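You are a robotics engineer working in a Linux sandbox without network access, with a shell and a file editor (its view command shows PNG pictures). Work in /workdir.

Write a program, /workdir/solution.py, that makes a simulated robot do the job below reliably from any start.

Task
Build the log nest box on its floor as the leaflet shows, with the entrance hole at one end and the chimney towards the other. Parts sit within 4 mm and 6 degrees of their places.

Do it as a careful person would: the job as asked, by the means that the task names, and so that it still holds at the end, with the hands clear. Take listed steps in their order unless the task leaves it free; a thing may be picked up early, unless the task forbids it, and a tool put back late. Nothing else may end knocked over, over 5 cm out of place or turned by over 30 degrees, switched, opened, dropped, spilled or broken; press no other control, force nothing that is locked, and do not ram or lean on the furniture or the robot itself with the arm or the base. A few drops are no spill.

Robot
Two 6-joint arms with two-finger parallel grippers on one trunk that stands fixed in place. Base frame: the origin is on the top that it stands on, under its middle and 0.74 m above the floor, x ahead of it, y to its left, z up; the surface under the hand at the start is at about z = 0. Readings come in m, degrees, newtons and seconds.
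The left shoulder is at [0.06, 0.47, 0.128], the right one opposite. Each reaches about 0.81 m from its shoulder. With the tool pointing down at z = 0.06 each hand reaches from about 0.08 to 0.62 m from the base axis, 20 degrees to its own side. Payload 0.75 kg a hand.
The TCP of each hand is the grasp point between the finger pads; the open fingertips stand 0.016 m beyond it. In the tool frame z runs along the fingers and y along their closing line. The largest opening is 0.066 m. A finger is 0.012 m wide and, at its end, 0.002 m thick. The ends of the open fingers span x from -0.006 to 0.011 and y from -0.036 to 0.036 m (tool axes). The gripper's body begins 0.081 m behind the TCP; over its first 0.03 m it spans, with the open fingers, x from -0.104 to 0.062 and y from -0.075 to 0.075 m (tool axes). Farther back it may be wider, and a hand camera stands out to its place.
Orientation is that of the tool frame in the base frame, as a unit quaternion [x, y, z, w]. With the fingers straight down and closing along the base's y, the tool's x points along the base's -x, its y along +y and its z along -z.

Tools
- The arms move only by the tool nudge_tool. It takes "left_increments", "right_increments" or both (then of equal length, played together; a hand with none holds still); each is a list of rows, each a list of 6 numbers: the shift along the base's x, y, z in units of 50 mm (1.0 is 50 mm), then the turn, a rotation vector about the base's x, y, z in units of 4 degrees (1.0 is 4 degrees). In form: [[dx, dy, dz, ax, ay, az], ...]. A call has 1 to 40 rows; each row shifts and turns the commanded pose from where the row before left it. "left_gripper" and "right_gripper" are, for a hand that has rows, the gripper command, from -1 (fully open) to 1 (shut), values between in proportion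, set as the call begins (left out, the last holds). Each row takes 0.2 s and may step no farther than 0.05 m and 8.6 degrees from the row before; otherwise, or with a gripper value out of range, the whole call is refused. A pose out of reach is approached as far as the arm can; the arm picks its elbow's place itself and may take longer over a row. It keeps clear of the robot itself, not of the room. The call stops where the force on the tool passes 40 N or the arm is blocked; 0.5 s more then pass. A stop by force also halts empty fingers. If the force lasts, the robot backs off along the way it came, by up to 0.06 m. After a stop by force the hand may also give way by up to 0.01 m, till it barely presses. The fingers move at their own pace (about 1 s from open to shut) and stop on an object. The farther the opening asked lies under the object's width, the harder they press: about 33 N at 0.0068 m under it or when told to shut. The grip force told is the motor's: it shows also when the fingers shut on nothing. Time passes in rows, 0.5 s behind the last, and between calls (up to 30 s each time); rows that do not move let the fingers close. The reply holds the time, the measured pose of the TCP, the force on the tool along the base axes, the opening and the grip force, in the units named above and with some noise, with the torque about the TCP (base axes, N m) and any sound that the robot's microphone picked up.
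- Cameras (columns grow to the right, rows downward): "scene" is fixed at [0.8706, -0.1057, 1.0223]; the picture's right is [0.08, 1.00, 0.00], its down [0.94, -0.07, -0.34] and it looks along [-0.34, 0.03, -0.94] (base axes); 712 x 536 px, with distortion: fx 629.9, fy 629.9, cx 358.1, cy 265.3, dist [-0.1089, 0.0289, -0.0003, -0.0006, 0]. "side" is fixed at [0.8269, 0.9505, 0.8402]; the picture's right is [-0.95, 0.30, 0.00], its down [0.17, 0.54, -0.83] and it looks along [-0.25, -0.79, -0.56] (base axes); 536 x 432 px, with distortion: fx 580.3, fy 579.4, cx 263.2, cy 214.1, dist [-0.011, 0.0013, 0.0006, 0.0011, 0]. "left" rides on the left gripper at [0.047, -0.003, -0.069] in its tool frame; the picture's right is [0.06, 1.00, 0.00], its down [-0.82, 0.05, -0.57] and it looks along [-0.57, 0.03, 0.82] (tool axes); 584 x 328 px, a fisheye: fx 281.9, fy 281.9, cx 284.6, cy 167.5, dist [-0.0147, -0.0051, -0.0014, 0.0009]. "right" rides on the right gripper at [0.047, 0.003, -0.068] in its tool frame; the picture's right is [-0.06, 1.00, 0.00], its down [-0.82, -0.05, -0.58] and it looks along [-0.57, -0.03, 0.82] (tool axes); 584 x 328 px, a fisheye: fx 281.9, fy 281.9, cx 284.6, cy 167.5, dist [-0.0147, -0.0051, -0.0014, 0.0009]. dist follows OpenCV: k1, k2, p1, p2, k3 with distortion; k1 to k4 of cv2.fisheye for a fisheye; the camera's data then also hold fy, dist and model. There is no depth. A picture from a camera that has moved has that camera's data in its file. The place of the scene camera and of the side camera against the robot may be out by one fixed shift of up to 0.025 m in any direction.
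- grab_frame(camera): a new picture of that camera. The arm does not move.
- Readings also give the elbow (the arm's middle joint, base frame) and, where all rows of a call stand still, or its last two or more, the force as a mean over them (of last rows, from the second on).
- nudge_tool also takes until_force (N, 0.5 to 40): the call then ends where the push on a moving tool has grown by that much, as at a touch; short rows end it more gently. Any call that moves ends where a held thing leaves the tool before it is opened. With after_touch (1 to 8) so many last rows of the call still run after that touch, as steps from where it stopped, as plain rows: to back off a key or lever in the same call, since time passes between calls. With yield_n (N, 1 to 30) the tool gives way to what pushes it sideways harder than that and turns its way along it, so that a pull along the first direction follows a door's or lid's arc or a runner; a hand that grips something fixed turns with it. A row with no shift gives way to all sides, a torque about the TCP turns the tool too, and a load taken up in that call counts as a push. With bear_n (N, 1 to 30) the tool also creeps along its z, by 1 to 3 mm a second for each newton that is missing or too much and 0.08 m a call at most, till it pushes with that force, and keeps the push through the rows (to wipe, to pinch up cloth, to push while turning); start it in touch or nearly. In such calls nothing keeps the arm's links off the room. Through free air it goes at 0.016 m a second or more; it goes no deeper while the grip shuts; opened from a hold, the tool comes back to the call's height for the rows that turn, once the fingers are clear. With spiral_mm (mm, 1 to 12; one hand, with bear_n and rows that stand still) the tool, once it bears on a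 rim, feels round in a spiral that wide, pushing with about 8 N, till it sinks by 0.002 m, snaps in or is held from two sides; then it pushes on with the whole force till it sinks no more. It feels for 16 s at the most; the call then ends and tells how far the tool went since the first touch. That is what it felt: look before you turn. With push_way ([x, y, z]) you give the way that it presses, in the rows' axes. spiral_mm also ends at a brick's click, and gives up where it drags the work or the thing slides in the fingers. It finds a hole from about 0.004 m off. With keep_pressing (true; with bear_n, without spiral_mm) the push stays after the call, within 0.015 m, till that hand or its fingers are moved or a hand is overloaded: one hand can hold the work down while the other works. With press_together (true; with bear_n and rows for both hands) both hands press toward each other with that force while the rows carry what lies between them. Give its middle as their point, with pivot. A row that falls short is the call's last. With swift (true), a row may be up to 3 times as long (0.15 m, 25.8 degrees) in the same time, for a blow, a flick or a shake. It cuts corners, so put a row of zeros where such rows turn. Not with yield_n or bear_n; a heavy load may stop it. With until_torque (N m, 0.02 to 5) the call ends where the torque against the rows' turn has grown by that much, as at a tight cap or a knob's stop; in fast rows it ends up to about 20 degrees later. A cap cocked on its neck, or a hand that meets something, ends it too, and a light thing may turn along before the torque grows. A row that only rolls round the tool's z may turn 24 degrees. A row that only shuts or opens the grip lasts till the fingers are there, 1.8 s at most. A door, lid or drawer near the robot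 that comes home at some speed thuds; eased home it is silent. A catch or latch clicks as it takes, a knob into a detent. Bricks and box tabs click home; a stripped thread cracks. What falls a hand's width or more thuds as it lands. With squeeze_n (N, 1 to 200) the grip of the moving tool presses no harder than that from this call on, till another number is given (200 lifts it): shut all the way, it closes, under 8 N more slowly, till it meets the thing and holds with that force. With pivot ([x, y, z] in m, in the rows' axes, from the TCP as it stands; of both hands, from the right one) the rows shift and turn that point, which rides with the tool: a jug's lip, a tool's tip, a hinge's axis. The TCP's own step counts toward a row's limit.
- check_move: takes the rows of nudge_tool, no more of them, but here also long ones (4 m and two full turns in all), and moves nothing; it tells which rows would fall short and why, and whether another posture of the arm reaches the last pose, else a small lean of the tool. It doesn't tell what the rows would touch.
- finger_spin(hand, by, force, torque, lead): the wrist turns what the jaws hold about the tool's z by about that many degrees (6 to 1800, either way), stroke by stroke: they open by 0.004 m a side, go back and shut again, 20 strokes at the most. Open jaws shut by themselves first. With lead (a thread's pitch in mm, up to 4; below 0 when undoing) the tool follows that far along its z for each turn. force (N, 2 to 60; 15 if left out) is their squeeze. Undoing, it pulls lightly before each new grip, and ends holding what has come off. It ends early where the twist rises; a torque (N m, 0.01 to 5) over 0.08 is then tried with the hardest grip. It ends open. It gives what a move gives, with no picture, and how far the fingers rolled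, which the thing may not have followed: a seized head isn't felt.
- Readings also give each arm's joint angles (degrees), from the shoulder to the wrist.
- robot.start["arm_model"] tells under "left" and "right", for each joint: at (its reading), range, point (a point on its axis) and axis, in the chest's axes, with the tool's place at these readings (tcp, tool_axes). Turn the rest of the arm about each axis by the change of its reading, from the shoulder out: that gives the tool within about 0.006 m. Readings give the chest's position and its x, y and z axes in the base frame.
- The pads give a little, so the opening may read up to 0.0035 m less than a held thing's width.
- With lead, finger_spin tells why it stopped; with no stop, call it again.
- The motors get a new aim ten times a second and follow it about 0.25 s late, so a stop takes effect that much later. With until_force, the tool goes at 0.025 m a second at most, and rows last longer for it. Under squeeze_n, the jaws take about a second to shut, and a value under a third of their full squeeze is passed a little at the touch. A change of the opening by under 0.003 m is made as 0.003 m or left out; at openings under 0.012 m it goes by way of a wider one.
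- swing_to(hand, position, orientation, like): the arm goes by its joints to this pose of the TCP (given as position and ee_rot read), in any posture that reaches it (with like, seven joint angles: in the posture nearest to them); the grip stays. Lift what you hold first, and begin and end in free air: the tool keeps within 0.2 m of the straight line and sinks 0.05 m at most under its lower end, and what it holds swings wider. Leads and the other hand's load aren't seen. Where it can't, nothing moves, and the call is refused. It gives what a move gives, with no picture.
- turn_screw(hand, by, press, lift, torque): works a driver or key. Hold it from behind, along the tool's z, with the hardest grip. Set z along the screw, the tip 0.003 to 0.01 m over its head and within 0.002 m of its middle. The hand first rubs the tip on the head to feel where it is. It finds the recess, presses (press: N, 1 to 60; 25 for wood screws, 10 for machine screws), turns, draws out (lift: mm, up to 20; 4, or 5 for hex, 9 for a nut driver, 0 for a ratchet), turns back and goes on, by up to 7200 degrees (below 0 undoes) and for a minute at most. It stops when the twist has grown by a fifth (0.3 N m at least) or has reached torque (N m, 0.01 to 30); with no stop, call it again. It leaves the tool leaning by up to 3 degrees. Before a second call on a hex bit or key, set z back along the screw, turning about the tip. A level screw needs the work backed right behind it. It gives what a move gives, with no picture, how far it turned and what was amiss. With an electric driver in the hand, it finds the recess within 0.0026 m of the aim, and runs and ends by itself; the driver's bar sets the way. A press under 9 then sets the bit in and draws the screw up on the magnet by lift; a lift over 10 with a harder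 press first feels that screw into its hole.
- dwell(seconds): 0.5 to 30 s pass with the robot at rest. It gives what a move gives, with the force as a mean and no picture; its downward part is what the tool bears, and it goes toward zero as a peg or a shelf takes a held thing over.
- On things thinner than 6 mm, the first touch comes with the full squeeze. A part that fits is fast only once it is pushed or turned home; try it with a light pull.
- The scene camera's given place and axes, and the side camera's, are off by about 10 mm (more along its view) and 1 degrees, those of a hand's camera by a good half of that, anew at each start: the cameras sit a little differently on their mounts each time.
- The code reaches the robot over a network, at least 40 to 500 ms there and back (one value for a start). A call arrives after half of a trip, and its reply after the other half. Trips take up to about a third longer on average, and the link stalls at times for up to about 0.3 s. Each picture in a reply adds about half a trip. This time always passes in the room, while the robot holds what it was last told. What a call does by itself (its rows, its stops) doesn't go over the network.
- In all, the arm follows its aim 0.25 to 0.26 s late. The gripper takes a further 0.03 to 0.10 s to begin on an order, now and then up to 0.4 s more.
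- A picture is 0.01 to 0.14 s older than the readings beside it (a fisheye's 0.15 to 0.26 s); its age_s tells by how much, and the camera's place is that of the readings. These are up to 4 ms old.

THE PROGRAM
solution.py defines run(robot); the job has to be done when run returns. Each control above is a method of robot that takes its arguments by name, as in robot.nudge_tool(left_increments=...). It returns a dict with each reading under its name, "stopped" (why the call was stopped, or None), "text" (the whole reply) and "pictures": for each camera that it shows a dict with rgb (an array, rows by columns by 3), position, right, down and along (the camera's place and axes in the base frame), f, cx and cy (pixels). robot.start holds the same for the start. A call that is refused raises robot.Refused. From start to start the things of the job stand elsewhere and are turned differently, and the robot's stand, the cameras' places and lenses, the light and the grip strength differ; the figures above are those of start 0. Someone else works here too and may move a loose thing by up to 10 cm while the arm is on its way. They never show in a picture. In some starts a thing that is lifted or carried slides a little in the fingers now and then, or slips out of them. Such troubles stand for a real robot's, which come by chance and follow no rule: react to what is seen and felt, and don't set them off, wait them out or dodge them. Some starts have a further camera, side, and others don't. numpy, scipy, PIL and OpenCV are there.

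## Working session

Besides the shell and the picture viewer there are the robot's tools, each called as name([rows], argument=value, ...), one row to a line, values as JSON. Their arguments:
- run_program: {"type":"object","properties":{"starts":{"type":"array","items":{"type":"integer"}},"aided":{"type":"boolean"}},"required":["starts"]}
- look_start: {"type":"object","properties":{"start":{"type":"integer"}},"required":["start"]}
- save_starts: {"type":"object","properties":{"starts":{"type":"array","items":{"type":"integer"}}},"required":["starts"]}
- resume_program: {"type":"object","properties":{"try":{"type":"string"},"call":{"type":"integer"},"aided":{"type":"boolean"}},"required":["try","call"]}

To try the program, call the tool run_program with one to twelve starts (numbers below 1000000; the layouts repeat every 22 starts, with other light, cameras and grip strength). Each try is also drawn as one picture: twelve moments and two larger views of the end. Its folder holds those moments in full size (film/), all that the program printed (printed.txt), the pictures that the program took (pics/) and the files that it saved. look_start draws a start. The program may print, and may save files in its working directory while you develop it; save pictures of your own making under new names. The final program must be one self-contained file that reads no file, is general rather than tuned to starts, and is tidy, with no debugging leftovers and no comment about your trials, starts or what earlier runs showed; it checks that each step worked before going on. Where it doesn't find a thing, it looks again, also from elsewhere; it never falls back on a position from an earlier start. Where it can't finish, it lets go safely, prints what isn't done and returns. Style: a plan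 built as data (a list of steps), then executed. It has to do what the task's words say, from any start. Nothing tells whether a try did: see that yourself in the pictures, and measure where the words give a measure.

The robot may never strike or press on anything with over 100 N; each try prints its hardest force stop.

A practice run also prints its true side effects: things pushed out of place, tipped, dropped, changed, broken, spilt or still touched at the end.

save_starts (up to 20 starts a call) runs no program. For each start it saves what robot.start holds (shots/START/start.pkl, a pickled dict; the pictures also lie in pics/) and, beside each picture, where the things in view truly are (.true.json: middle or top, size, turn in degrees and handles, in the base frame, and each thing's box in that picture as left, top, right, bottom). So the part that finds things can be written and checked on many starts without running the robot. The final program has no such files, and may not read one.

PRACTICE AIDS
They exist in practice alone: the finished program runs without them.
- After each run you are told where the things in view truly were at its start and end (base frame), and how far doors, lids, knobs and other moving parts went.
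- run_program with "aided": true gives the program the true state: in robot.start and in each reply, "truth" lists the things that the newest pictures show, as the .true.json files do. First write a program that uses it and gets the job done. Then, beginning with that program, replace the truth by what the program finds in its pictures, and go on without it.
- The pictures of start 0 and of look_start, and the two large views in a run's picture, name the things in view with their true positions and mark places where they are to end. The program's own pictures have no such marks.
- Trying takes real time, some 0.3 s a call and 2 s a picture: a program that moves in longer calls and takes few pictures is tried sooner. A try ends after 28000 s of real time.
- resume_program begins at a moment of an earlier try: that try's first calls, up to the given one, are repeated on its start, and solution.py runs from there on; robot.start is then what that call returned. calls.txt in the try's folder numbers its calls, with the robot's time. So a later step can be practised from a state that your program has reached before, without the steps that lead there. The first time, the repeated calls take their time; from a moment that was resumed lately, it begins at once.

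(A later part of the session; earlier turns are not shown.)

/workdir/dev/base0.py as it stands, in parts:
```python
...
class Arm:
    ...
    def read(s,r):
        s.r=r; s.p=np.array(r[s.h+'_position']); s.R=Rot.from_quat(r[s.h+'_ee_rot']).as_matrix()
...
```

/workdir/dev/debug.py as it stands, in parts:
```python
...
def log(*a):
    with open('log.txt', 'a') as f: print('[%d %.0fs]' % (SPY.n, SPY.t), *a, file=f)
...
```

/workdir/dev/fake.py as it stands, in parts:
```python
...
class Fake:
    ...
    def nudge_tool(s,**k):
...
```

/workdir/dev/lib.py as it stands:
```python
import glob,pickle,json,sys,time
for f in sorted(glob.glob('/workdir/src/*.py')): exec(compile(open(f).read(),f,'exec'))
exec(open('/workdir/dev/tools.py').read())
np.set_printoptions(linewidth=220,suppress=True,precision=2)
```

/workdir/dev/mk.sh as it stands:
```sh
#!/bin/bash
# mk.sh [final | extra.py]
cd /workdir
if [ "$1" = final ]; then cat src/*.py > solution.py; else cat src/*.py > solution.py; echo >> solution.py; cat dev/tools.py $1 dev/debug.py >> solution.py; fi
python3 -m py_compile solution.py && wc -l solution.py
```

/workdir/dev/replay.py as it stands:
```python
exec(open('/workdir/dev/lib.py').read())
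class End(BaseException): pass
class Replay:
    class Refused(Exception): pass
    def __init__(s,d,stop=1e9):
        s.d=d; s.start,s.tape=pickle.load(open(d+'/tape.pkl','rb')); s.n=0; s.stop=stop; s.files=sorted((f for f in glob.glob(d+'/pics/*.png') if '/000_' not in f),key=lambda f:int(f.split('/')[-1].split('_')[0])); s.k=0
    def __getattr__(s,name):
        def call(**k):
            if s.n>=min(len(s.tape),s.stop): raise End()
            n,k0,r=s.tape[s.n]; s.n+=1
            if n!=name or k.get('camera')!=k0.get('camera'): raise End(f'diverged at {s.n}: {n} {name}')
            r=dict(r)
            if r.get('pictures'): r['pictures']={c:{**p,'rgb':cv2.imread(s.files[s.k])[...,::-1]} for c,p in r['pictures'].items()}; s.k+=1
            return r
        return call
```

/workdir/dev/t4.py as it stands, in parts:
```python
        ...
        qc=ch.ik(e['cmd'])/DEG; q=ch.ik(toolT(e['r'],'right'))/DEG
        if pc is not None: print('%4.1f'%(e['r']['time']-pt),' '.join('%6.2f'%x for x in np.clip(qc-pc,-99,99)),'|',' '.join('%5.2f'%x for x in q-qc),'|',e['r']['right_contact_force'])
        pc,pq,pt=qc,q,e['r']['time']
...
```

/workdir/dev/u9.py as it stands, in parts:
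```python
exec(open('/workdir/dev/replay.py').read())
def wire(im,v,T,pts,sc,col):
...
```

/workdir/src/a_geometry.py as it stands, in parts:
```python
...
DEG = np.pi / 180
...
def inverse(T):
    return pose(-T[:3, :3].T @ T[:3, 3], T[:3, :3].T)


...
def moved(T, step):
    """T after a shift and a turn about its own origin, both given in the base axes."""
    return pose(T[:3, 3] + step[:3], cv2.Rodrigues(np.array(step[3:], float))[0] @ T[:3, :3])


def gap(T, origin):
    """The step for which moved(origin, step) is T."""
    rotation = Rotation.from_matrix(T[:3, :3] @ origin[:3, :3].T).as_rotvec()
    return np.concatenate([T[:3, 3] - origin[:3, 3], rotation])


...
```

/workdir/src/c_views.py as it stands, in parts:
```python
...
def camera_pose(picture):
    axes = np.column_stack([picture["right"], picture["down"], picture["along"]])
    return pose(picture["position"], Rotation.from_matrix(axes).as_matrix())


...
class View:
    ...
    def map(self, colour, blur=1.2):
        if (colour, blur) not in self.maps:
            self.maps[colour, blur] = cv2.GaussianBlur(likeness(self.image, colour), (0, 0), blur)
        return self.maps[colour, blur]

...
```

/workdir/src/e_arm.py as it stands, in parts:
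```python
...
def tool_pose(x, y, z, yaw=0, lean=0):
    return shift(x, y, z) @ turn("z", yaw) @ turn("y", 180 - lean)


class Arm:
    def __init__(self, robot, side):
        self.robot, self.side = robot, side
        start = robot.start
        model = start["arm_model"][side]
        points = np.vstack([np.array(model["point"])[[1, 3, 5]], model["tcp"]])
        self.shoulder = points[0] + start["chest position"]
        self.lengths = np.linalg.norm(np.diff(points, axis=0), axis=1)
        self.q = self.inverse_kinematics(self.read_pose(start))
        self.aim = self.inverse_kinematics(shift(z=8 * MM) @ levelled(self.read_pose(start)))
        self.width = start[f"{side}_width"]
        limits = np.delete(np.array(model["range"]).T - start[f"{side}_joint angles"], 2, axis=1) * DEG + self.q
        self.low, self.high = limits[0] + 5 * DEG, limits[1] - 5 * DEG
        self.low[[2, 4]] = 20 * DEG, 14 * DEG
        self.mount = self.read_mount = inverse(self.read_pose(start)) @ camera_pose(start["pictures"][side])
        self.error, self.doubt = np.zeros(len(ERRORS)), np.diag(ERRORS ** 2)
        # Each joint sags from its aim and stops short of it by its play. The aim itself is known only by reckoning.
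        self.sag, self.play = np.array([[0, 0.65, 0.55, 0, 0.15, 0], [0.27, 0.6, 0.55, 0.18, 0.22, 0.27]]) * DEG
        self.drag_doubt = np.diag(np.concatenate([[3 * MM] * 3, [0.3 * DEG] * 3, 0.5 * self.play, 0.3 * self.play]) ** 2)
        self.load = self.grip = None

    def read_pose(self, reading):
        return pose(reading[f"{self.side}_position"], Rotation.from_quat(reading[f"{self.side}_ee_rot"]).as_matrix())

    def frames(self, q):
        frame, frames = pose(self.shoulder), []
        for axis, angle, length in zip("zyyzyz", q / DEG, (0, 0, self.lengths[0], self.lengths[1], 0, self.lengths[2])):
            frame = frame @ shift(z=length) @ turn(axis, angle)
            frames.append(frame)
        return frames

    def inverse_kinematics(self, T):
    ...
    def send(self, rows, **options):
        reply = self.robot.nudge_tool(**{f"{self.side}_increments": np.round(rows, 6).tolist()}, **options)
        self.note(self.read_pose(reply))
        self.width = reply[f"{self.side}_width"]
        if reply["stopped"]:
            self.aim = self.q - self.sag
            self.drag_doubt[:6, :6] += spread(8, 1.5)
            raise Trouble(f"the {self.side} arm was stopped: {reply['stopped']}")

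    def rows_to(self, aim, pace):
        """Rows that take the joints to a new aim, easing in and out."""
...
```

View /workdir/runs/009_start0/film.png

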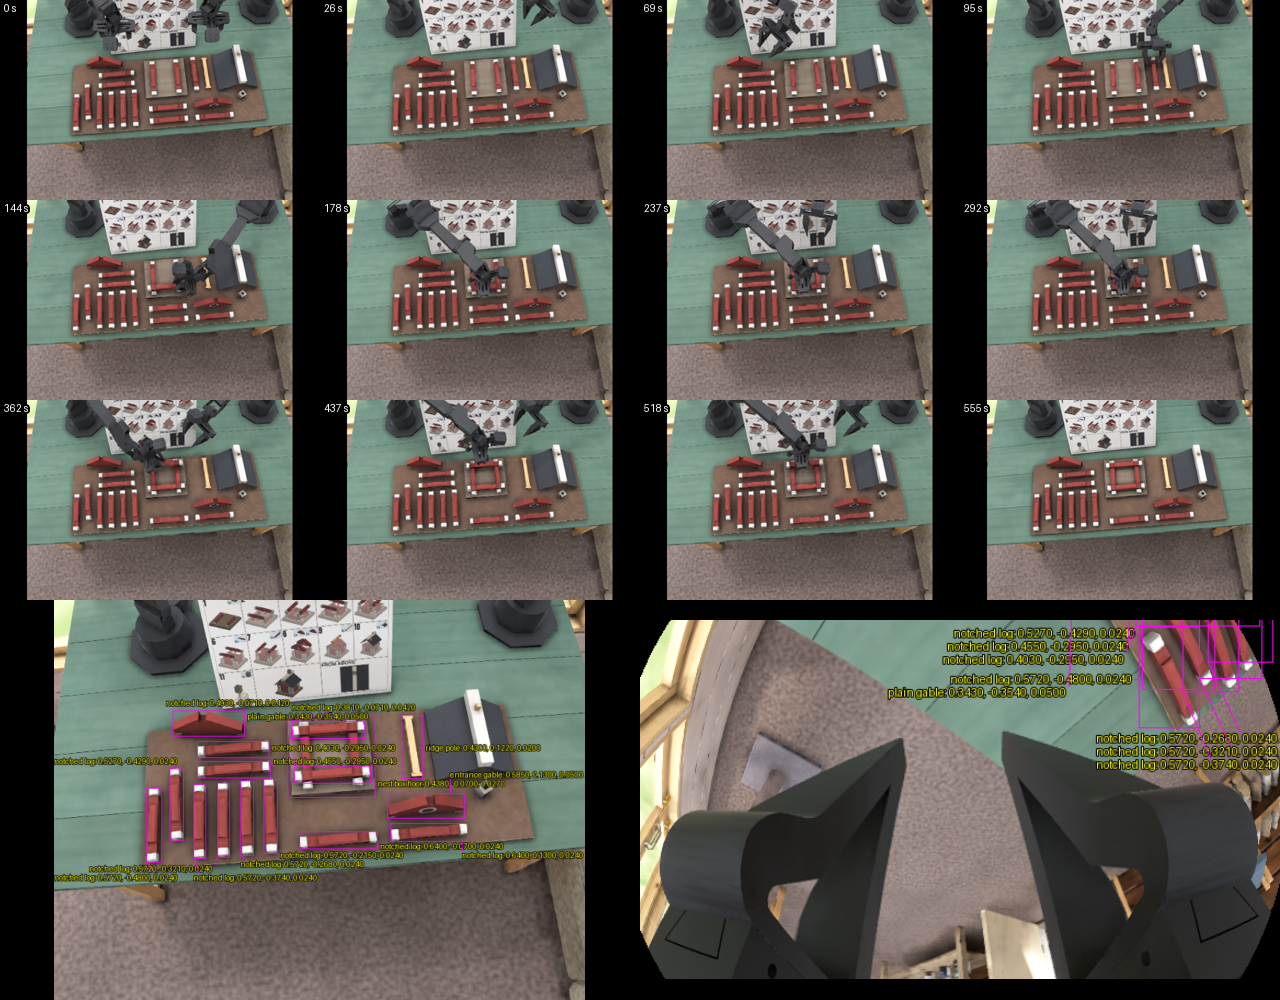

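```bash
cd /workdir; cat > dev/v1.py <<'E'
exec(open('/workdir/dev/replay.py').read())
def series(d,side):
    r=Replay(d); a=Arm(r,side); T=a.frames(a.aim)[-1]; out=[]
    for n,(name,k,rep) in enumerate(r.tape):
        if name=='nudge_tool' and side+'_increments' in k:
            for row in k[side+'_increments']: T=moved(T,np.array(row)*np.repeat([.05,4*DEG],3))
            out.append((n+1,rep['time'],1,a.inverse_kinematics(T)/DEG,a.inverse_kinematics(a.read_pose(rep))/DEG,rep[side+'_contact_force'],np.delete(rep[side+'_joint angles'],2)))
        elif side+'_position' in rep:
            out.append((n+1,rep['time'],0,a.inverse_kinematics(T)/DEG,a.inverse_kinematics(a.read_pose(rep))/DEG,rep[side+'_contact_force'],np.delete(rep[side+'_joint angles'],2)))
    return out
if __name__=='__main__':
    o=series(sys.argv[1],sys.argv[2]); lo,hi=map(int,sys.argv[3:5])
    for p,x in zip(o,o[1:]):
        if lo<=x[0]<=hi and (x[2] or np.abs(x[4]-p[4]).max()>.02): print(x[0],'%.1f'%x[1],x[2],'dc',x[3]-p[3],'dq',x[4]-p[4],'q-c',x[4]-x[3],np.round(x[5]))
E
python3 dev/v1.py runs/009_start0 right 98 135; python3 dev/v1.py runs/009_start0 left 44 80
```

```text
98 189.4 1 dc [-0.12  2.15 -1.37  0.41  1.35 -0.19] dq [-0.08  0.31 -0.31  0.42  0.62 -0.12] q-c [ 0.11  0.93  0.62 -0.05  0.15  0.03] [-9. -7. -1.]
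101 191.4 1 dc [ 0.3   2.13  1.04 -0.69 -0.97  0.48] dq [-0.02  2.35  0.32 -0.6  -0.42  0.08] q-c [-0.21  1.16 -0.1   0.04  0.69 -0.37] [-10. -10.  -0.]
102 192.6 1 dc [-0.11 -0.83  0.01  0.71 -0.1  -0.44] dq [ 0.   -0.04  0.01  0.52 -0.38 -0.02] q-c [-0.1   1.95 -0.11 -0.15  0.41  0.05] [5. 4. 0.]
103 193.8 1 dc [ 0.   -0.04  0.    0.03  0.46  0.33] dq [ 0.02 -0.01  0.01  0.05  0.47  0.11] q-c [-0.08  1.98 -0.1  -0.13  0.43 -0.17] [ 1.  1. -2.]
104 195.0 1 dc [ 0.02 -0.01  0.02 -0.21 -0.47 -0.33] dq [-0.    0.1  -0.16 -0.03 -0.63 -0.1 ] q-c [-0.1   2.09 -0.28  0.05  0.26  0.07] [9. 8. 1.]
107 197.0 1 dc [ 0.09 -0.23  0.43 -0.35 -0.13 -0.01] dq [-0.01 -0.07  0.17 -0.29  0.33  0.05] q-c [-0.2   2.25 -0.54  0.11  0.72  0.13] [ 2.  3. -1.]
108 198.2 1 dc [-0.09  0.25 -0.43  0.58  0.15 -0.12] dq [ 0.04  0.02 -0.08  0.15 -0.15 -0.15] q-c [-0.06  2.01 -0.2  -0.32  0.43  0.09] [ 6.  6. -0.]
109 199.4 1 dc [ 0.04  0.02 -0.08 -0.05  0.18  0.33] dq [-0.03  0.1  -0.36  0.18  0.76 -0.11] q-c [-0.13  2.09 -0.47 -0.09  1.   -0.34] [-5. -3. -2.]
110 200.6 1 dc [-0.03  0.1  -0.35 -0.11  0.15  0.32] dq [ 0.01 -0.1   0.16  0.01 -0.29  0.16] q-c [-0.09  1.89  0.04  0.04  0.57 -0.51] [-7. -6. -3.]
113 202.6 1 dc [ 0.07 -0.45  0.79 -0.4  -0.66 -0.62] dq [-0.02 -0.06  0.04 -0.31 -0.35  0.02] q-c [-0.19  2.28 -0.71  0.13  0.88  0.12] [ 3.  1. -2.]
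114 203.8 1 dc [-0.09  0.28 -0.59  0.56  0.65 -0.08] dq [ 0.01  0.06 -0.05  0.49  0.05 -0.32] q-c [-0.09  2.05 -0.18  0.07  0.28 -0.12] [6. 5. 1.]
115 205.0 1 dc [ 0.01  0.06 -0.06 -0.35  0.08  0.64] dq [ 0.04  0.03 -0.08 -0.56  0.45  0.4 ] q-c [-0.06  2.02 -0.2  -0.14  0.65 -0.36] [-4. -4. -3.]
116 206.2 1 dc [ 0.04  0.03 -0.08  0.17 -0.12 -0.51] dq [-0.06 -0.1   0.13  0.4  -0.32 -0.14] q-c [-0.17  1.89  0.    0.09  0.45  0.01] [ 6.  5. -0.]
119 208.2 1 dc [ 0.04 -0.29  0.44 -0.28 -0.53  0.29] dq [ 0.01 -0.03  0.29 -0.05 -0.74 -0.1 ] q-c [-0.2   2.16 -0.14  0.33  0.24 -0.37] [11. 10.  1.]
120 209.4 1 dc [-0.09  0.16 -0.03  0.28  0.17 -0.16] dq [ 0.05  0.04 -0.08  0.03  0.62  0.15] q-c [-0.06  2.03 -0.2   0.07  0.69 -0.07] [-6. -6. -2.]
121 210.6 1 dc [ 0.05  0.04 -0.08 -0.19 -0.06 -0.19] dq [ 0.    0.04 -0.11 -0.    0.07  0.01] q-c [-0.1   2.03 -0.23  0.26  0.82  0.13] [-4. -3. -2.]
122 211.8 1 dc [ 0.    0.04 -0.11 -0.02  0.07 -0.02] dq [-0.03 -0.11  0.16 -0.29 -0.3  -0.24] q-c [-0.13  1.88  0.03 -0.01  0.45 -0.09] [-3. -2. -3.]
125 213.8 1 dc [ 0.08 -0.36  0.53 -0.07 -0.44  0.3 ] dq [ 0.04  0.06 -0.24 -0.01  0.17  0.06] q-c [-0.16  2.3  -0.74  0.05  1.06 -0.34] [ 0.  2. -1.]
126 215.0 1 dc [-0.06  0.31 -0.63  0.3   0.69  0.25] dq [-0.05  0.07 -0.52  0.16  0.82  0.38] q-c [-0.15  2.06 -0.64 -0.09  1.19 -0.21] [-9. -8. -3.]
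127 216.2 1 dc [-0.05  0.06 -0.51  0.12  0.29 -0.51] dq [ 0.03 -0.15  0.27  0.16 -0.45 -0.1 ] q-c [-0.07  1.84  0.15 -0.04  0.44  0.21] [-3. -3. -2.]
128 217.4 1 dc [ 0.03 -0.15  0.27 -0.3  -0.25 -0.03] dq [ 0.02  0.01 -0.05 -0.34  0.01 -0.16] q-c [-0.08  2.   -0.17 -0.09  0.7   0.08] [-2. -2. -1.]
129 219.6 1 dc [ 0.02  2.55  0.02 -0.11  0.07  0.21] dq [-0.06  1.51  0.17  0.09 -0.28 -0.04] q-c [-0.16  0.96 -0.01  0.11  0.35 -0.18] [-3. -4.  0.]
132 221.4 1 dc [0. 0. 0. 0. 0. 0.] dq [ 0.04  0.23 -0.01 -0.03  0.01  0.03] q-c [-0.12  1.19 -0.02  0.08  0.36 -0.14] [2. 1. 2.]
133 223.4 1 dc [-0.02 -7.05 -0.02  0.07 -0.17 -0.01] dq [ 0.08 -5.36 -0.32 -0.01  0.34 -0.02] q-c [-0.02  2.88 -0.32  0.01  0.87 -0.15] [ 2.  3. -3.]
44 121.1 1 dc [ 22.79  25.65 -47.62 -86.08   8.71 160.16] dq [ 22.56  25.01 -47.25 -85.16   9.13 159.67] q-c [-0.22  0.61  0.91  0.47  0.41 -0.24] [-14.  11.  -1.]
47 123.0 1 dc [-0.36  1.99  0.92 -0.82 -0.82 -0.71] dq [-0.01  1.75  0.41 -1.12 -1.12 -0.4 ] q-c [0.12 0.37 0.4  0.17 0.11 0.07] [ 2. -1.  2.]
48 124.2 1 dc [ 0.02 -0.66  0.04  0.23  0.32  0.75] dq [-0.01 -0.01  0.25  0.05  0.1   0.43] q-c [ 0.09  1.02  0.61 -0.01 -0.11 -0.25] [ 6. -7.  1.]
49 125.4 1 dc [-0.02  0.    0.23 -0.33 -0.15 -0.16] dq [-0.   -0.07  0.2   0.15  0.33 -0.13] q-c [ 0.1   0.95  0.58  0.47  0.38 -0.22] [-2.  2. -1.]
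50 126.6 1 dc [-0.   -0.07  0.2  -0.23 -0.32  0.35] dq [-0.01  0.14 -0.09 -0.51 -0.42  0.43] q-c [ 0.09  1.15  0.29  0.19  0.28 -0.14] [ 8. -7.  0.]
53 128.6 1 dc [-0.03 -0.01  0.27  0.65 -0.42 -0.37] dq [ 0.04 -0.06  0.43  0.19 -0.59  0.15] q-c [ 0.16  1.1   0.45 -0.28  0.11  0.38] [ 7. -6.  0.]
54 130.0 1 dc [ 0.06  0.09  0.07 -0.86  0.03  0.36] dq [-0.05 -0.02  0.25  0.05 -0.17 -0.22] q-c [ 0.05  0.99  0.63  0.64 -0.1  -0.19] [ 1. -2. -0.]
55 131.2 1 dc [-0.05 -1.06  0.28  0.02 -0.18  0.15] dq [ 0.04  0.05 -0.05 -0.33  0.28  0.  ] q-c [ 0.14  2.1   0.31  0.29  0.37 -0.34] [ 13. -10.  -3.]
56 132.4 1 dc [ 0.04 -0.37 -0.03  0.23 -0.06  0.16] dq [-0.02 -0.13 -0.01  0.12  0.02  0.06] q-c [ 0.08  2.34  0.33  0.18  0.45 -0.44] [11. -9. -3.]
59 134.4 1 dc [-0.06  0.82  0.35  0.15 -0.37 -0.78] dq [-0.02 -0.09  0.51  0.18 -0.62 -0.23] q-c [0.12 1.43 0.49 0.21 0.21 0.11] [11. -9.  0.]
60 135.6 1 dc [ 0.02 -1.25  0.15 -0.42  0.07  0.59] dq [-0.01 -0.64  0.31 -0.24 -0.25  0.09] q-c [ 0.09  2.04  0.65  0.39 -0.12 -0.39] [ 15. -14.  -2.]
61 136.8 1 dc [-0.01  0.78  0.29 -0.12 -0.45  0.31] dq [-0.   -0.04  0.2  -0.28  0.34  0.4 ] q-c [ 0.1   1.22  0.56  0.23  0.67 -0.3 ] [-6.  6. -2.]
62 138.0 1 dc [ 0.   -0.04  0.19  0.2  -0.27  0.14] dq [-0.    0.1  -0.23  0.15 -0.25  0.06] q-c [ 0.1   1.36  0.14  0.18  0.69 -0.38] [ 5. -5.  1.]
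65 140.0 1 dc [-0.01 -0.13  0.25  0.08 -0.31 -0.11] dq [-0.02 -0.03  0.06  0.09 -0.17 -0.  ] q-c [ 0.08  1.46 -0.05  0.19  0.83 -0.27] [-0. -0. -1.]
66 141.2 1 dc [-0.01  0.2  -0.43  0.15  0.3  -0.61] dq [ 0.03 -0.06  0.26 -0.05 -0.57  0.02] q-c [ 0.12  1.21  0.63 -0.02 -0.04  0.37] [ 5. -5. -1.]
67 142.4 1 dc [ 0.03 -0.06  0.25 -0.49  0.16  0.41] dq [ 0.   -0.07  0.21 -0.27  0.06  0.14] q-c [ 0.1   1.19  0.58  0.2  -0.14  0.1 ] [ 9. -8. -0.]
68 143.6 1 dc [ 0.   -0.07  0.21  0.2  -0.32  0.53] dq [ 0.02  0.12 -0.19  0.29  0.2   0.08] q-c [ 0.12  1.39  0.18  0.29  0.38 -0.35] [10. -8. -1.]
71 145.7 1 dc [-0.03 -0.09  0.22 -0.16 -0.11 -0.39] dq [-0.04 -0.1   0.19  0.14  0.2  -0.23] q-c [ 0.12  1.38  0.15  0.59  0.69 -0.18] [1. 0. 0.]
72 146.9 1 dc [ 0.02  0.12 -0.23 -0.06  0.07 -0.14] dq [ 0.   -0.01 -0.01  0.01  0.01 -0.01] q-c [ 0.1   1.26  0.37  0.66  0.63 -0.05] [-1.  1. -1.]
73 148.1 1 dc [ 0.   -0.01 -0.01 -0.07 -0.04 -0.01] dq [ 0.01 -0.05  0.1  -0.63 -0.2   0.19] q-c [0.1  1.22 0.48 0.09 0.47 0.14] [ 1. -1. -1.]
74 149.3 1 dc [ 0.01 -0.05  0.1   0.64 -0.12  0.18] dq [-0.02 -0.01  0.05  0.6  -0.27 -0.1 ] q-c [ 0.07  1.26  0.43  0.05  0.32 -0.14] [ 8. -8. -1.]
75 151.3 1 dc [-0.02  2.05 -0.   -0.09  0.13 -0.12] dq [-0.07  0.89  0.25 -0.03 -0.28  0.07] q-c [ 0.03  0.1   0.68  0.11 -0.09  0.05] [-4.  4.  2.]
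78 153.6 1 dc [0. 0. 0. 0. 0. 0.] dq [ 0.03  0.19 -0.38  0.16  0.04 -0.1 ] q-c [ 0.06  0.29  0.31  0.27 -0.06 -0.06] [ 8. -6. -0.]
79 155.6 1 dc [-0.04 -6.64  0.05  0.08 -0.32  0.03] dq [-0.03 -4.87  0.29  0.02  0.04  0.07] q-c [ 0.07  2.06  0.54  0.2   0.3  -0.01] [ 12. -10.  -2.]
```

```bash
cd /workdir; cat > dev/v2.py <<'E'
exec(open('/workdir/dev/replay.py').read())
d,side=sys.argv[1:3]; lo,hi=map(int,sys.argv[3:5])
r=Replay(d); a=Arm(r,side); T=a.frames(a.aim)[-1]; off=a.q/DEG-np.delete(r.start[side+'_joint angles'],2)
for n,(name,k,rep) in enumerate(r.tape):
    if name=='nudge_tool' and side+'_increments' in k:
        for row in k[side+'_increments']: T=moved(T,np.array(row)*np.repeat([.05,4*DEG],3))
    if not lo<=n+1<=hi: continue
    if side+'_position' in rep and name=='nudge_tool': print(n+1,'cmd',a.inverse_kinematics(T)/DEG,'ik',a.inverse_kinematics(a.read_pose(rep))/DEG,'ja',np.delete(rep[side+'_joint angles'],2)+off, rep[side+'_ee_rot'],rep[side+'_position'])
    if side in (rep.get('pictures') or {}): print(n+1,' '*50,'cam',a.inverse_kinematics(camera_pose(rep['pictures'][side])@inverse(a.read_mount))/DEG)
print(r.tape[lo+1][2].keys()); print(r.tape[lo][2])
E
python3 dev/v2.py runs/009_start0 left 62 78 | cut -c1-1500
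```

```text
62 cmd [-41.77  61.8   36.92 -34.25  53.37  61.37] ik [-41.67  63.16  37.05 -34.07  54.07  60.99] ja [ -64.89   63.16   37.1    34.05   54.04 -166.84] [0.656, 0.672, -0.23, 0.255] [0.4927, -0.0364, 0.0602]
63                                                    cam [-41.69  62.94  37.53 -34.14  53.68  61.18]
65 cmd [-41.78  61.67  37.16 -34.17  53.06  61.26] ik [-41.7   63.13  37.11 -33.99  53.89  60.99] ja [ -64.89   63.16   37.1    34.05   53.84 -166.94] [0.656, 0.672, -0.229, 0.256] [0.493, -0.0365, 0.0602]
66 cmd [-41.79  61.87  36.73 -34.02  53.36  60.64] ik [-41.67  63.07  37.37 -34.04  53.32  61.01] ja [ -64.89   63.16   37.3    34.05   53.34 -166.94] [0.654, 0.673, -0.228, 0.259] [0.4943, -0.0365, 0.0599]
67 cmd [-41.77  61.81  36.99 -34.51  53.51  61.05] ik [-41.67  63.    37.57 -34.31  53.38  61.15] ja [ -64.89   63.16   37.3    34.25   53.54 -166.94] [0.654, 0.673, -0.23, 0.258] [0.4933, -0.0365, 0.0597]
68 cmd [-41.76  61.74  37.2  -34.31  53.19  61.58] ik [-41.64  63.12  37.38 -34.03  53.57  61.23] ja [ -64.89   63.16   37.3    33.85   53.54 -166.94] [0.656, 0.672, -0.228, 0.257] [0.4937, -0.0359, 0.0589]
69                                                    cam [-41.7   62.91  37.8  -33.9   53.27  61.15]
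71 cmd [-41.8   61.65  37.42 -34.47  53.09  61.19] ik [-41.68  63.03  37.57 -33.88  53.78  61.  ] ja [ -64.89   63.16   37.4    33.85   53.84 -166.94] [0.656, 0.673, -0.228, 0.254] [0.4925, -0.0353, 0.0583]
72 cmd [-41.78  61.76  37.19 -34.53  53.16  61.04] ik [-41.68  63.02  37.56 -33.88  53.79  60.99] ja [ -64.89   63.16   37.4    33.85   53.84 -166.94] [0.656, 0.673, -0.228, 0.254] [0.4925, -0.0353, 0.0584]
73 cmd [-41.78  61.76  37.18 -34.61  53.12  61.04] ik [-41.67  62.97  37.66 -34.51  53.59  61.18] ja [ -64.89   63.06   37.4    34.45   53.74 -166.94] [0.654, 0.673, -0.232, 0.256] [0.4921, -0.0365, 0.0595]
74 cmd [-41.77  61.71  37.28 -33.96  53.    61.22] ik [-41.7   62.97  37.71 -33.91  53.32  61.08] ja [ -64.89   63.06   37.5    33.95   53.44 -166.84] [0.655, 0.673, -0.227, 0.257] [0.4934, -0.0357, 0.0586]
75 cmd [-41.79  63.76  37.27 -34.05  53.14  61.1 ] ik [-41.76  63.85  37.96 -33.94  53.04  61.14] ja [ -64.89   63.96   37.8    34.05   53.14 -167.04] [0.655, 0.676, -0.227, 0.25] [0.4921, -0.0352, 0.0471]
76                                                    cam [-41.77  63.83  38.25 -34.06  52.8   61.34]
78 cmd [-41.79  63.76  37.27 -34.05  53.14  61.1 ] ik [-41.73  64.04  37.58 -33.78  53.08  61.04] ja [ -64.89   64.06   37.6    33.85   53.04 -166.94] [0.655, 0.676, -0.226, 0.251] [0.4933, -0.0354, 0.0472]
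dict_keys(['stopped', 'taken', 'truth', 'pictures'])
{'stopped': None, 'taken': '', 'truth': [{'name': 'nest box floor', 'centre': [0.44, -0.07, 0.027], 'size': [0.188, 0.188, 0.03], 'yaw': 90.0, 'tilt': 0, 'foot_top_z': [0.012, 0.042]}, {'name': 'notched log', 'centre': [0.572, -0.215, 0.024], 'size': [0.166, 0.022, 0.023], 'yaw': 180.0, 'tilt': 0, 'foot_top_z': [0.012, 0.035]}, {'name': 'notched log', 'centre': [0.572, -0.268, 0.024], 'size': [0.166, 0.022, 0.023], 'yaw': 180.0, 'tilt': 0, 'foot_top_z': [0.012, 0.035]}, {'name': 'notched log', 'centre': [0.572, -0.321, 0.024], 'size': [0.166, 0.022, 0.023], 'yaw': 180.0, 'tilt': 0, 'foot_top_z': [0.012, 0.035]}, {'name': 'notched log', 'centre': [0.572, -0.374, 0.024], 'size': [0.166, 0.022, 0.023], 'yaw': 180.0, 'tilt': 0, 'foot_top_z': [0.012, 0.035]}, {'name': 'notched log', 'centre': [0.527, -0.429, 0.024], 'size': [0.166, 0.022, 0.023], 'yaw': -177.0, 'tilt': 0, 'foot_top_z': [0.012, 0.035]}, {'name': 'notched log', 'centre': [0.572, -0.48, 0.024], 'size': [0.166, 0.022, 0.023], 'yaw': 180.0, 'tilt': 0, 'foot_top_z': [0.012, 0.035]}, {'name': 'notched log', 'centre': [0.455, -0.295, 0.024], 'size': [0.166, 0.022, 0.023], 'yaw': 90.0, 'tilt': 0, 'foot_top_z': [0.012, 0.035]}, {'name': 'notched log', 'centre': [0.403, -0.295, 0.024], 'size': [0.166, 0.022, 0.023], 'yaw': 90.0, 'tilt': 0, 'foot_top_z': [0.012, 0.035]}, {'name': 'notched log', 'centre': [0.64, -0.07, 0.024], 'size': [0.166, 0.022, 0.023], 'yaw': 90.0, 'tilt': 0, 'foot_top_z': [0.012, 0.035]}, {'name': 'notch
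```

```bash
cd /workdir; cat > dev/v3.py <<'E'
exec(open('/workdir/dev/replay.py').read())
SG=np.array([-1,1,1,-1,1,-1])
def series(d,side):
    r=Replay(d); a=Arm(r,side); T=a.frames(a.aim)[-1]; out=[]; off=a.q/DEG-SG*np.delete(r.start[side+'_joint angles'],2)
    for n,(name,k,rep) in enumerate(r.tape):
        if name=='nudge_tool' and side+'_increments' in k:
            for row in k[side+'_increments']: T=moved(T,np.array(row)*np.repeat([.05,4*DEG],3))
            out.append((n+1,rep['time'],len(k[side+'_increments']),a.inverse_kinematics(T)/DEG,SG*np.delete(rep[side+'_joint angles'],2)+off,a.inverse_kinematics(a.read_pose(rep))/DEG))
    return out
if len(sys.argv)>2:
    o=series(sys.argv[1],sys.argv[2]); lo,hi=map(int,sys.argv[3:5])
    for p,x in zip(o,o[1:]):
        if lo<=x[0]<=hi: print(x[0],'%.1f'%x[1],x[2],'dc',x[3]-p[3],'dq',x[4]-p[4],'q-c',x[4]-x[3])
else:
    import matplotlib; matplotlib.use('Agg'); import matplotlib.pyplot as P
    f,ax=P.subplots(4,6,figsize=(20,12))
    for i,(d,s) in enumerate(itertools.product(('runs/009_start0','runs/009_start1'),('left','right'))):
        o=series(d,s); X=np.array([(x[3]-p[4],x[4]-p[4],x[3]-p[3]) for p,x in zip(o,o[1:]) if np.abs(x[3]-p[3]).max()<1.5])
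        for j in range(6):
            if len(X): ax[i,j].scatter(X[:,0,j],X[:,1,j],c=X[:,2,j],s=9,cmap='coolwarm',vmin=-.5,vmax=.5); ax[i,j].grid()
    P.tight_layout(); P.savefig('v/a.png',dpi=80)
E
python3 -c "import matplotlib; print(matplotlib.__version__)"; python3 dev/v3.py runs/009_start0 right 98 135
```

```text
98 189.4 3 dc [-0.12  2.15 -1.37  0.41  1.35 -0.19] dq [ 0.1  0.2 -0.9 -0.5  0.9  0. ] q-c [ -5.15   1.06   0.34  -7.08   0.28 187.1 ]
101 191.4 3 dc [ 0.3   2.13  1.04 -0.69 -0.97  0.48] dq [ 0.   2.3  0.5  0.6 -0.5  0. ] q-c [ -5.44   1.24  -0.2   -5.79   0.75 186.62]
102 192.6 3 dc [-0.11 -0.83  0.01  0.71 -0.1  -0.44] dq [ 0.   0.   0.  -0.5 -0.4  0. ] q-c [ -5.34   2.07  -0.21  -7.     0.44 187.06]
103 193.8 3 dc [ 0.   -0.04  0.    0.03  0.46  0.33] dq [ 0.   0.   0.  -0.1  0.5  0. ] q-c [ -5.34   2.11  -0.21  -7.13   0.49 186.73]
104 195.0 3 dc [ 0.02 -0.01  0.02 -0.21 -0.47 -0.33] dq [ 0.   0.   0.   0.  -0.8  0. ] q-c [ -5.36   2.12  -0.23  -6.92   0.15 187.06]
107 197.0 3 dc [ 0.09 -0.23  0.43 -0.35 -0.13 -0.01] dq [ 0.  -0.1  0.1  0.3  0.5  0. ] q-c [ -5.45   2.25  -0.56  -6.27   0.78 187.07]
108 198.2 3 dc [-0.09  0.25 -0.43  0.58  0.15 -0.12] dq [ 0.   0.   0.  -0.2 -0.3  0.2] q-c [ -5.35   2.    -0.13  -7.06   0.33 187.39]
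109 199.4 3 dc [ 0.04  0.02 -0.08 -0.05  0.18  0.33] dq [ 0.   0.  -0.2 -0.1  0.6  0. ] q-c [ -5.39   1.98  -0.25  -7.11   0.75 187.06]
110 200.6 3 dc [-0.03  0.1  -0.35 -0.11  0.15  0.32] dq [ 0.   0.   0.   0.  -0.1 -0.2] q-c [ -5.36   1.88   0.1   -6.99   0.51 186.54]
113 202.6 3 dc [ 0.07 -0.45  0.79 -0.4  -0.66 -0.62] dq [ 0.   0.  -0.1  0.4 -0.3  0. ] q-c [ -5.43   2.33  -0.78  -6.19   0.87 187.15]
114 203.8 3 dc [-0.09  0.28 -0.59  0.56  0.65 -0.08] dq [ 0.   0.   0.1 -0.6  0.   0.3] q-c [ -5.34   2.05  -0.09  -7.35   0.22 187.53]
115 205.0 3 dc [ 0.01  0.06 -0.06 -0.35  0.08  0.64] dq [ 0.   0.   0.   0.5  0.4 -0.4] q-c [ -5.36   1.99  -0.04  -6.51   0.54 186.49]
116 206.2 3 dc [ 0.04  0.03 -0.08  0.17 -0.12 -0.51] dq [ 0.   0.  -0.1 -0.3 -0.3  0.2] q-c [ -5.4    1.96  -0.06  -6.97   0.36 187.21]
119 208.2 3 dc [ 0.04 -0.29  0.44 -0.28 -0.53  0.29] dq [ 0.   0.   0.3  0.1 -0.6  0. ] q-c [ -5.44   2.25  -0.2   -6.59   0.29 186.91]
120 209.4 3 dc [-0.09  0.16 -0.03  0.28  0.17 -0.16] dq [ 0.  -0.1  0.  -0.1  0.5  0. ] q-c [ -5.35   1.99  -0.17  -6.97   0.62 187.07]
121 210.6 3 dc [ 0.05  0.04 -0.08 -0.19 -0.06 -0.19] dq [0. 0. 0. 0. 0. 0.] q-c [ -5.39   1.95  -0.09  -6.78   0.67 187.26]
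122 211.8 3 dc [ 0.    0.04 -0.11 -0.02  0.07 -0.02] dq [ 0.   0.  -0.1  0.3 -0.1  0.1] q-c [ -5.39   1.91  -0.08  -6.46   0.5  187.38]
125 213.8 3 dc [ 0.08 -0.36  0.53 -0.07 -0.44  0.3 ] dq [ 0.   0.   0.  -0.1  0.   0. ] q-c [ -5.47   2.27  -0.62  -6.49   0.95 187.08]
126 215.0 3 dc [-0.06  0.31 -0.63  0.3   0.69  0.25] dq [ 0.   0.  -0.4  0.   0.7 -0.3] q-c [ -5.41   1.96  -0.39  -6.78   0.96 186.53]
127 216.2 3 dc [-0.05  0.06 -0.51  0.12  0.29 -0.51] dq [ 0.   0.   0.  -0.3 -0.1  0.1] q-c [ -5.36   1.9    0.12  -7.21   0.57 187.14]
128 217.4 3 dc [ 0.03 -0.15  0.27 -0.3  -0.25 -0.03] dq [ 0.   0.  -0.1  0.3 -0.1  0.2] q-c [ -5.4    2.05  -0.25  -6.61   0.71 187.37]
129 219.6 8 dc [ 0.02  2.55  0.02 -0.11  0.07  0.21] dq [ 0.   1.5  0.2  0.  -0.3  0. ] q-c [ -5.42   1.    -0.06  -6.5    0.34 187.16]
132 221.4 1 dc [0. 0. 0. 0. 0. 0.] dq [ 0.   0.3 -0.1 -0.1  0.   0. ] q-c [ -5.42   1.3   -0.16  -6.6    0.34 187.16]
133 223.4 7 dc [-0.02 -7.05 -0.02  0.07 -0.17 -0.01] dq [-0.1 -5.4 -0.3  0.1  0.4 -0.1] q-c [ -5.5    2.95  -0.45  -6.57   0.91 187.07]Traceback (most recent call last):
  File "<string>", line 1, in <module>
    import matplotlib; print(matplotlib.__version__)
    ^^^^^^^^^^^^^^^^^
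ModuleNotFoundError: No module named 'matplotlib'
```

```bash
cd /workdir; python3 - <<'E'
import pickle,numpy as np
s=pickle.load(open('shots/0/start.pkl','rb'))
for h in('left','right'):
    for k,v in s['arm_model'][h].items(): print(h,k,v)
print(s.keys())
E
cat > dev/x2.py <<'E'
def run(robot):
    a=Arm(robot,'right'); rng=np.random.default_rng(0)
    def go(*aims,tag='',zeros=1,pace=None):
        rows=[]
        for aim in aims:
            if pace: rows+=a.rows_to(aim,pace)
            else: rows.append(gap(a.frames(aim)[-1],a.frames(a.aim)[-1])/np.repeat([.05,4*DEG],3)); a.aim=aim
        r=robot.nudge_tool(right_increments=np.round(rows+[np.zeros(6)]*zeros,6).tolist())
        ja=np.delete(r['right_joint angles'],2); log(tag,'c',np.array2string(a.aim/DEG,precision=2),'ja',ja,'d',np.array2string(ja-a.aim/DEG,precision=2),r['right_contact_force'])
    q0=a.inverse_kinematics(tool_pose(.5,-.3,.16,20,20))
    go(q0,pace=.6)
    for i in range(4): go(q0,tag='zero')
    for j,st in (4,.1),(2,.15),(3,.1),(1,.2):
        for sg in [1]*10+[-1]*16+[1]*6: go(a.aim+np.eye(6)[j]*sg*st*DEG,tag='j%d'%j)
    P=np.array([.3,.7,.6,.3,.3,.3])*DEG
    for mode in range(4):
        for i in range(10):
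            t=q0+rng.uniform(-1,1,6)*DEG
            if mode==0: go(t,t,t,tag='plain')
            if mode==1: go(t,*[t+P*A*(-1)**k for k,A in enumerate(np.linspace(2,.5,8))],t,tag='dith1')
            if mode==2: go(t,*[t+P*A*(-1)**k for k,A in enumerate(np.linspace(2,.5,8)) for _ in range(2)],t,tag='dith2')
            if mode==3: go(t-2*P,t-2*P,t-2*P,*[t-P*A for A in np.linspace(2,0,8)],tag='oneway')
E
dev/mk.sh dev/x2.py
```

```text
left at [53.25, 23.81, 0.0, 57.46, 0.03, 100.11, 52.92]
left range [[-175.0, 175.0], [-104.0, 70.0], [0.0, 0.0], [2.0, 178.0], [-175.0, 175.0], [-105.0, 126.0], [-175.0, 175.0]]
left point [[0.06, 0.47, -0.048], [0.06, 0.47, 0.0], [0.06, 0.47, 0.0], [0.1651, 0.3293, 0.2505], [0.2833, 0.1709, 0.2808], [0.3425, 0.0917, 0.296], [0.3409, 0.0937, 0.1913]]
left axis [[0.0, 0.0, -1.0], [0.8013, 0.5983, 0.0], [0.0, 0.0, 0.0], [0.8013, 0.5983, 0.0], [-0.5914, 0.792, -0.1518], [0.8013, 0.5983, -0.0004], [0.0147, -0.019, 0.9997]]
left slides [False, False, False, False, False, False, False]
left tcp [0.3396, 0.0955, 0.0963]
left tool_axes [[-0.9999, 0.0049, 0.014], [0.0052, 0.9998, 0.0189], [-0.0139, 0.019, -0.9997]]
right at [39.16, 1.33, 0.0, 88.63, 0.12, 91.16, 38.8]
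right range [[-175.0, 175.0], [-104.0, 70.0], [0.0, 0.0], [2.0, 178.0], [-175.0, 175.0], [-105.0, 126.0], [-175.0, 175.0]]
right point [[0.06, -0.47, -0.048], [0.06, -0.47, 0.0], [0.06, -0.47, 0.0], [0.1116, -0.428, 0.2986], [0.2666, -0.3017, 0.2987], [0.3442, -0.2385, 0.2988], [0.3425, -0.2396, 0.194]]
right axis [[0.0, 0.0, 1.0], [-0.6315, 0.7754, 0.0], [0.0, 0.0, 0.0], [-0.6315, 0.7754, 0.0], [0.7754, 0.6315, 0.0007], [-0.6315, 0.7753, 0.0021], [-0.0164, -0.0106, -0.9998]]
right slides [False, False, False, False, False, False, False]
right tcp [0.341, -0.2407, 0.0991]
right tool_axes [[-0.9999, -0.0055, 0.0157], [-0.0056, 0.9999, -0.0106], [-0.0157, -0.0106, -0.9998]]
dict_keys(['stopped', 'text', 'time', 'left_position', 'left_ee_rot', 'left_contact_force', 'left_wrist_torque', 'left_width', 'left_grip_force', 'left_joint angles', 'left_elbow', 'right_position', 'right_ee_rot', 'right_contact_force', 'right_wrist_torque', 'right_width', 'right_grip_force', 'right_joint angles', 'right_elbow', 'chest position', 'chest axes', 'pictures', 'arm_model'])
1727 solution.py
```

run_program(starts=[0])

```text
start 0: the program ran to its end; ended at 252 s after 173 calls; force stops 0; side effects: none; picture: runs/010_start0/film.png
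truly, at the start (base frame, m): nest box floor middle [0.44, -0.07, 0.027], turned 90.0 degrees; notched log middle [0.572, -0.215, 0.024], turned 180.0 degrees; notched log middle [0.572, -0.268, 0.024], turned 180.0 degrees; notched log middle [0.572, -0.321, 0.024], turned 180.0 degrees; notched log middle [0.572, -0.374, 0.024], turned 180.0 degrees; notched log middle [0.527, -0.429, 0.024], turned -177.0 degrees; notched log middle [0.572, -0.48, 0.024], turned 180.0 degrees; notched log middle [0.455, -0.295, 0.024], turned 90.0 degrees; notched log middle [0.403, -0.295, 0.024], turned 90.0 degrees; notched log middle [0.64, -0.07, 0.024], turned 90.0 degrees; notched log middle [0.585, -0.07, 0.024], turned 90.0 degrees; notched log middle [0.64, 0.13, 0.024], turned 90.0 degrees; notched log middle [0.43, 0.067, 0.024], turned 180.0 degrees; entrance gable middle [0.585, 0.13, 0.05], turned 90.0 degrees; plain gable middle [0.343, -0.354, 0.05], turned 84.0 degrees; ridge pole middle [0.43, 0.122, 0.02], turned 90.0 degrees
truly, at the end (base frame, m): nest box floor middle [0.44, -0.07, 0.027], turned 90.0 degrees; notched log middle [0.572, -0.215, 0.024], turned 180.0 degrees; notched log middle [0.572, -0.268, 0.024], turned 180.0 degrees; notched log middle [0.572, -0.321, 0.024], turned 180.0 degrees; notched log middle [0.572, -0.374, 0.024], turned 180.0 degrees; notched log middle [0.527, -0.429, 0.024], turned -177.0 degrees; notched log middle [0.572, -0.48, 0.024], turned 180.0 degrees; notched log middle [0.455, -0.295, 0.024], turned 90.0 degrees; notched log middle [0.403, -0.295, 0.024], turned 90.0 degrees; notched log middle [0.64, -0.07, 0.024], turned 90.0 degrees; notched log middle [0.585, -0.07, 0.024], turned 90.0 degrees; notched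 log middle [0.64, 0.13, 0.024], turned 90.0 degrees; notched log middle [0.43, 0.067, 0.024], turned 180.0 degrees; entrance gable middle [0.585, 0.13, 0.05], turned 90.0 degrees; plain gable middle [0.343, -0.354, 0.05], turned 84.0 degrees; ridge pole middle [0.43, 0.122, 0.02], turned 90.0 degrees
```

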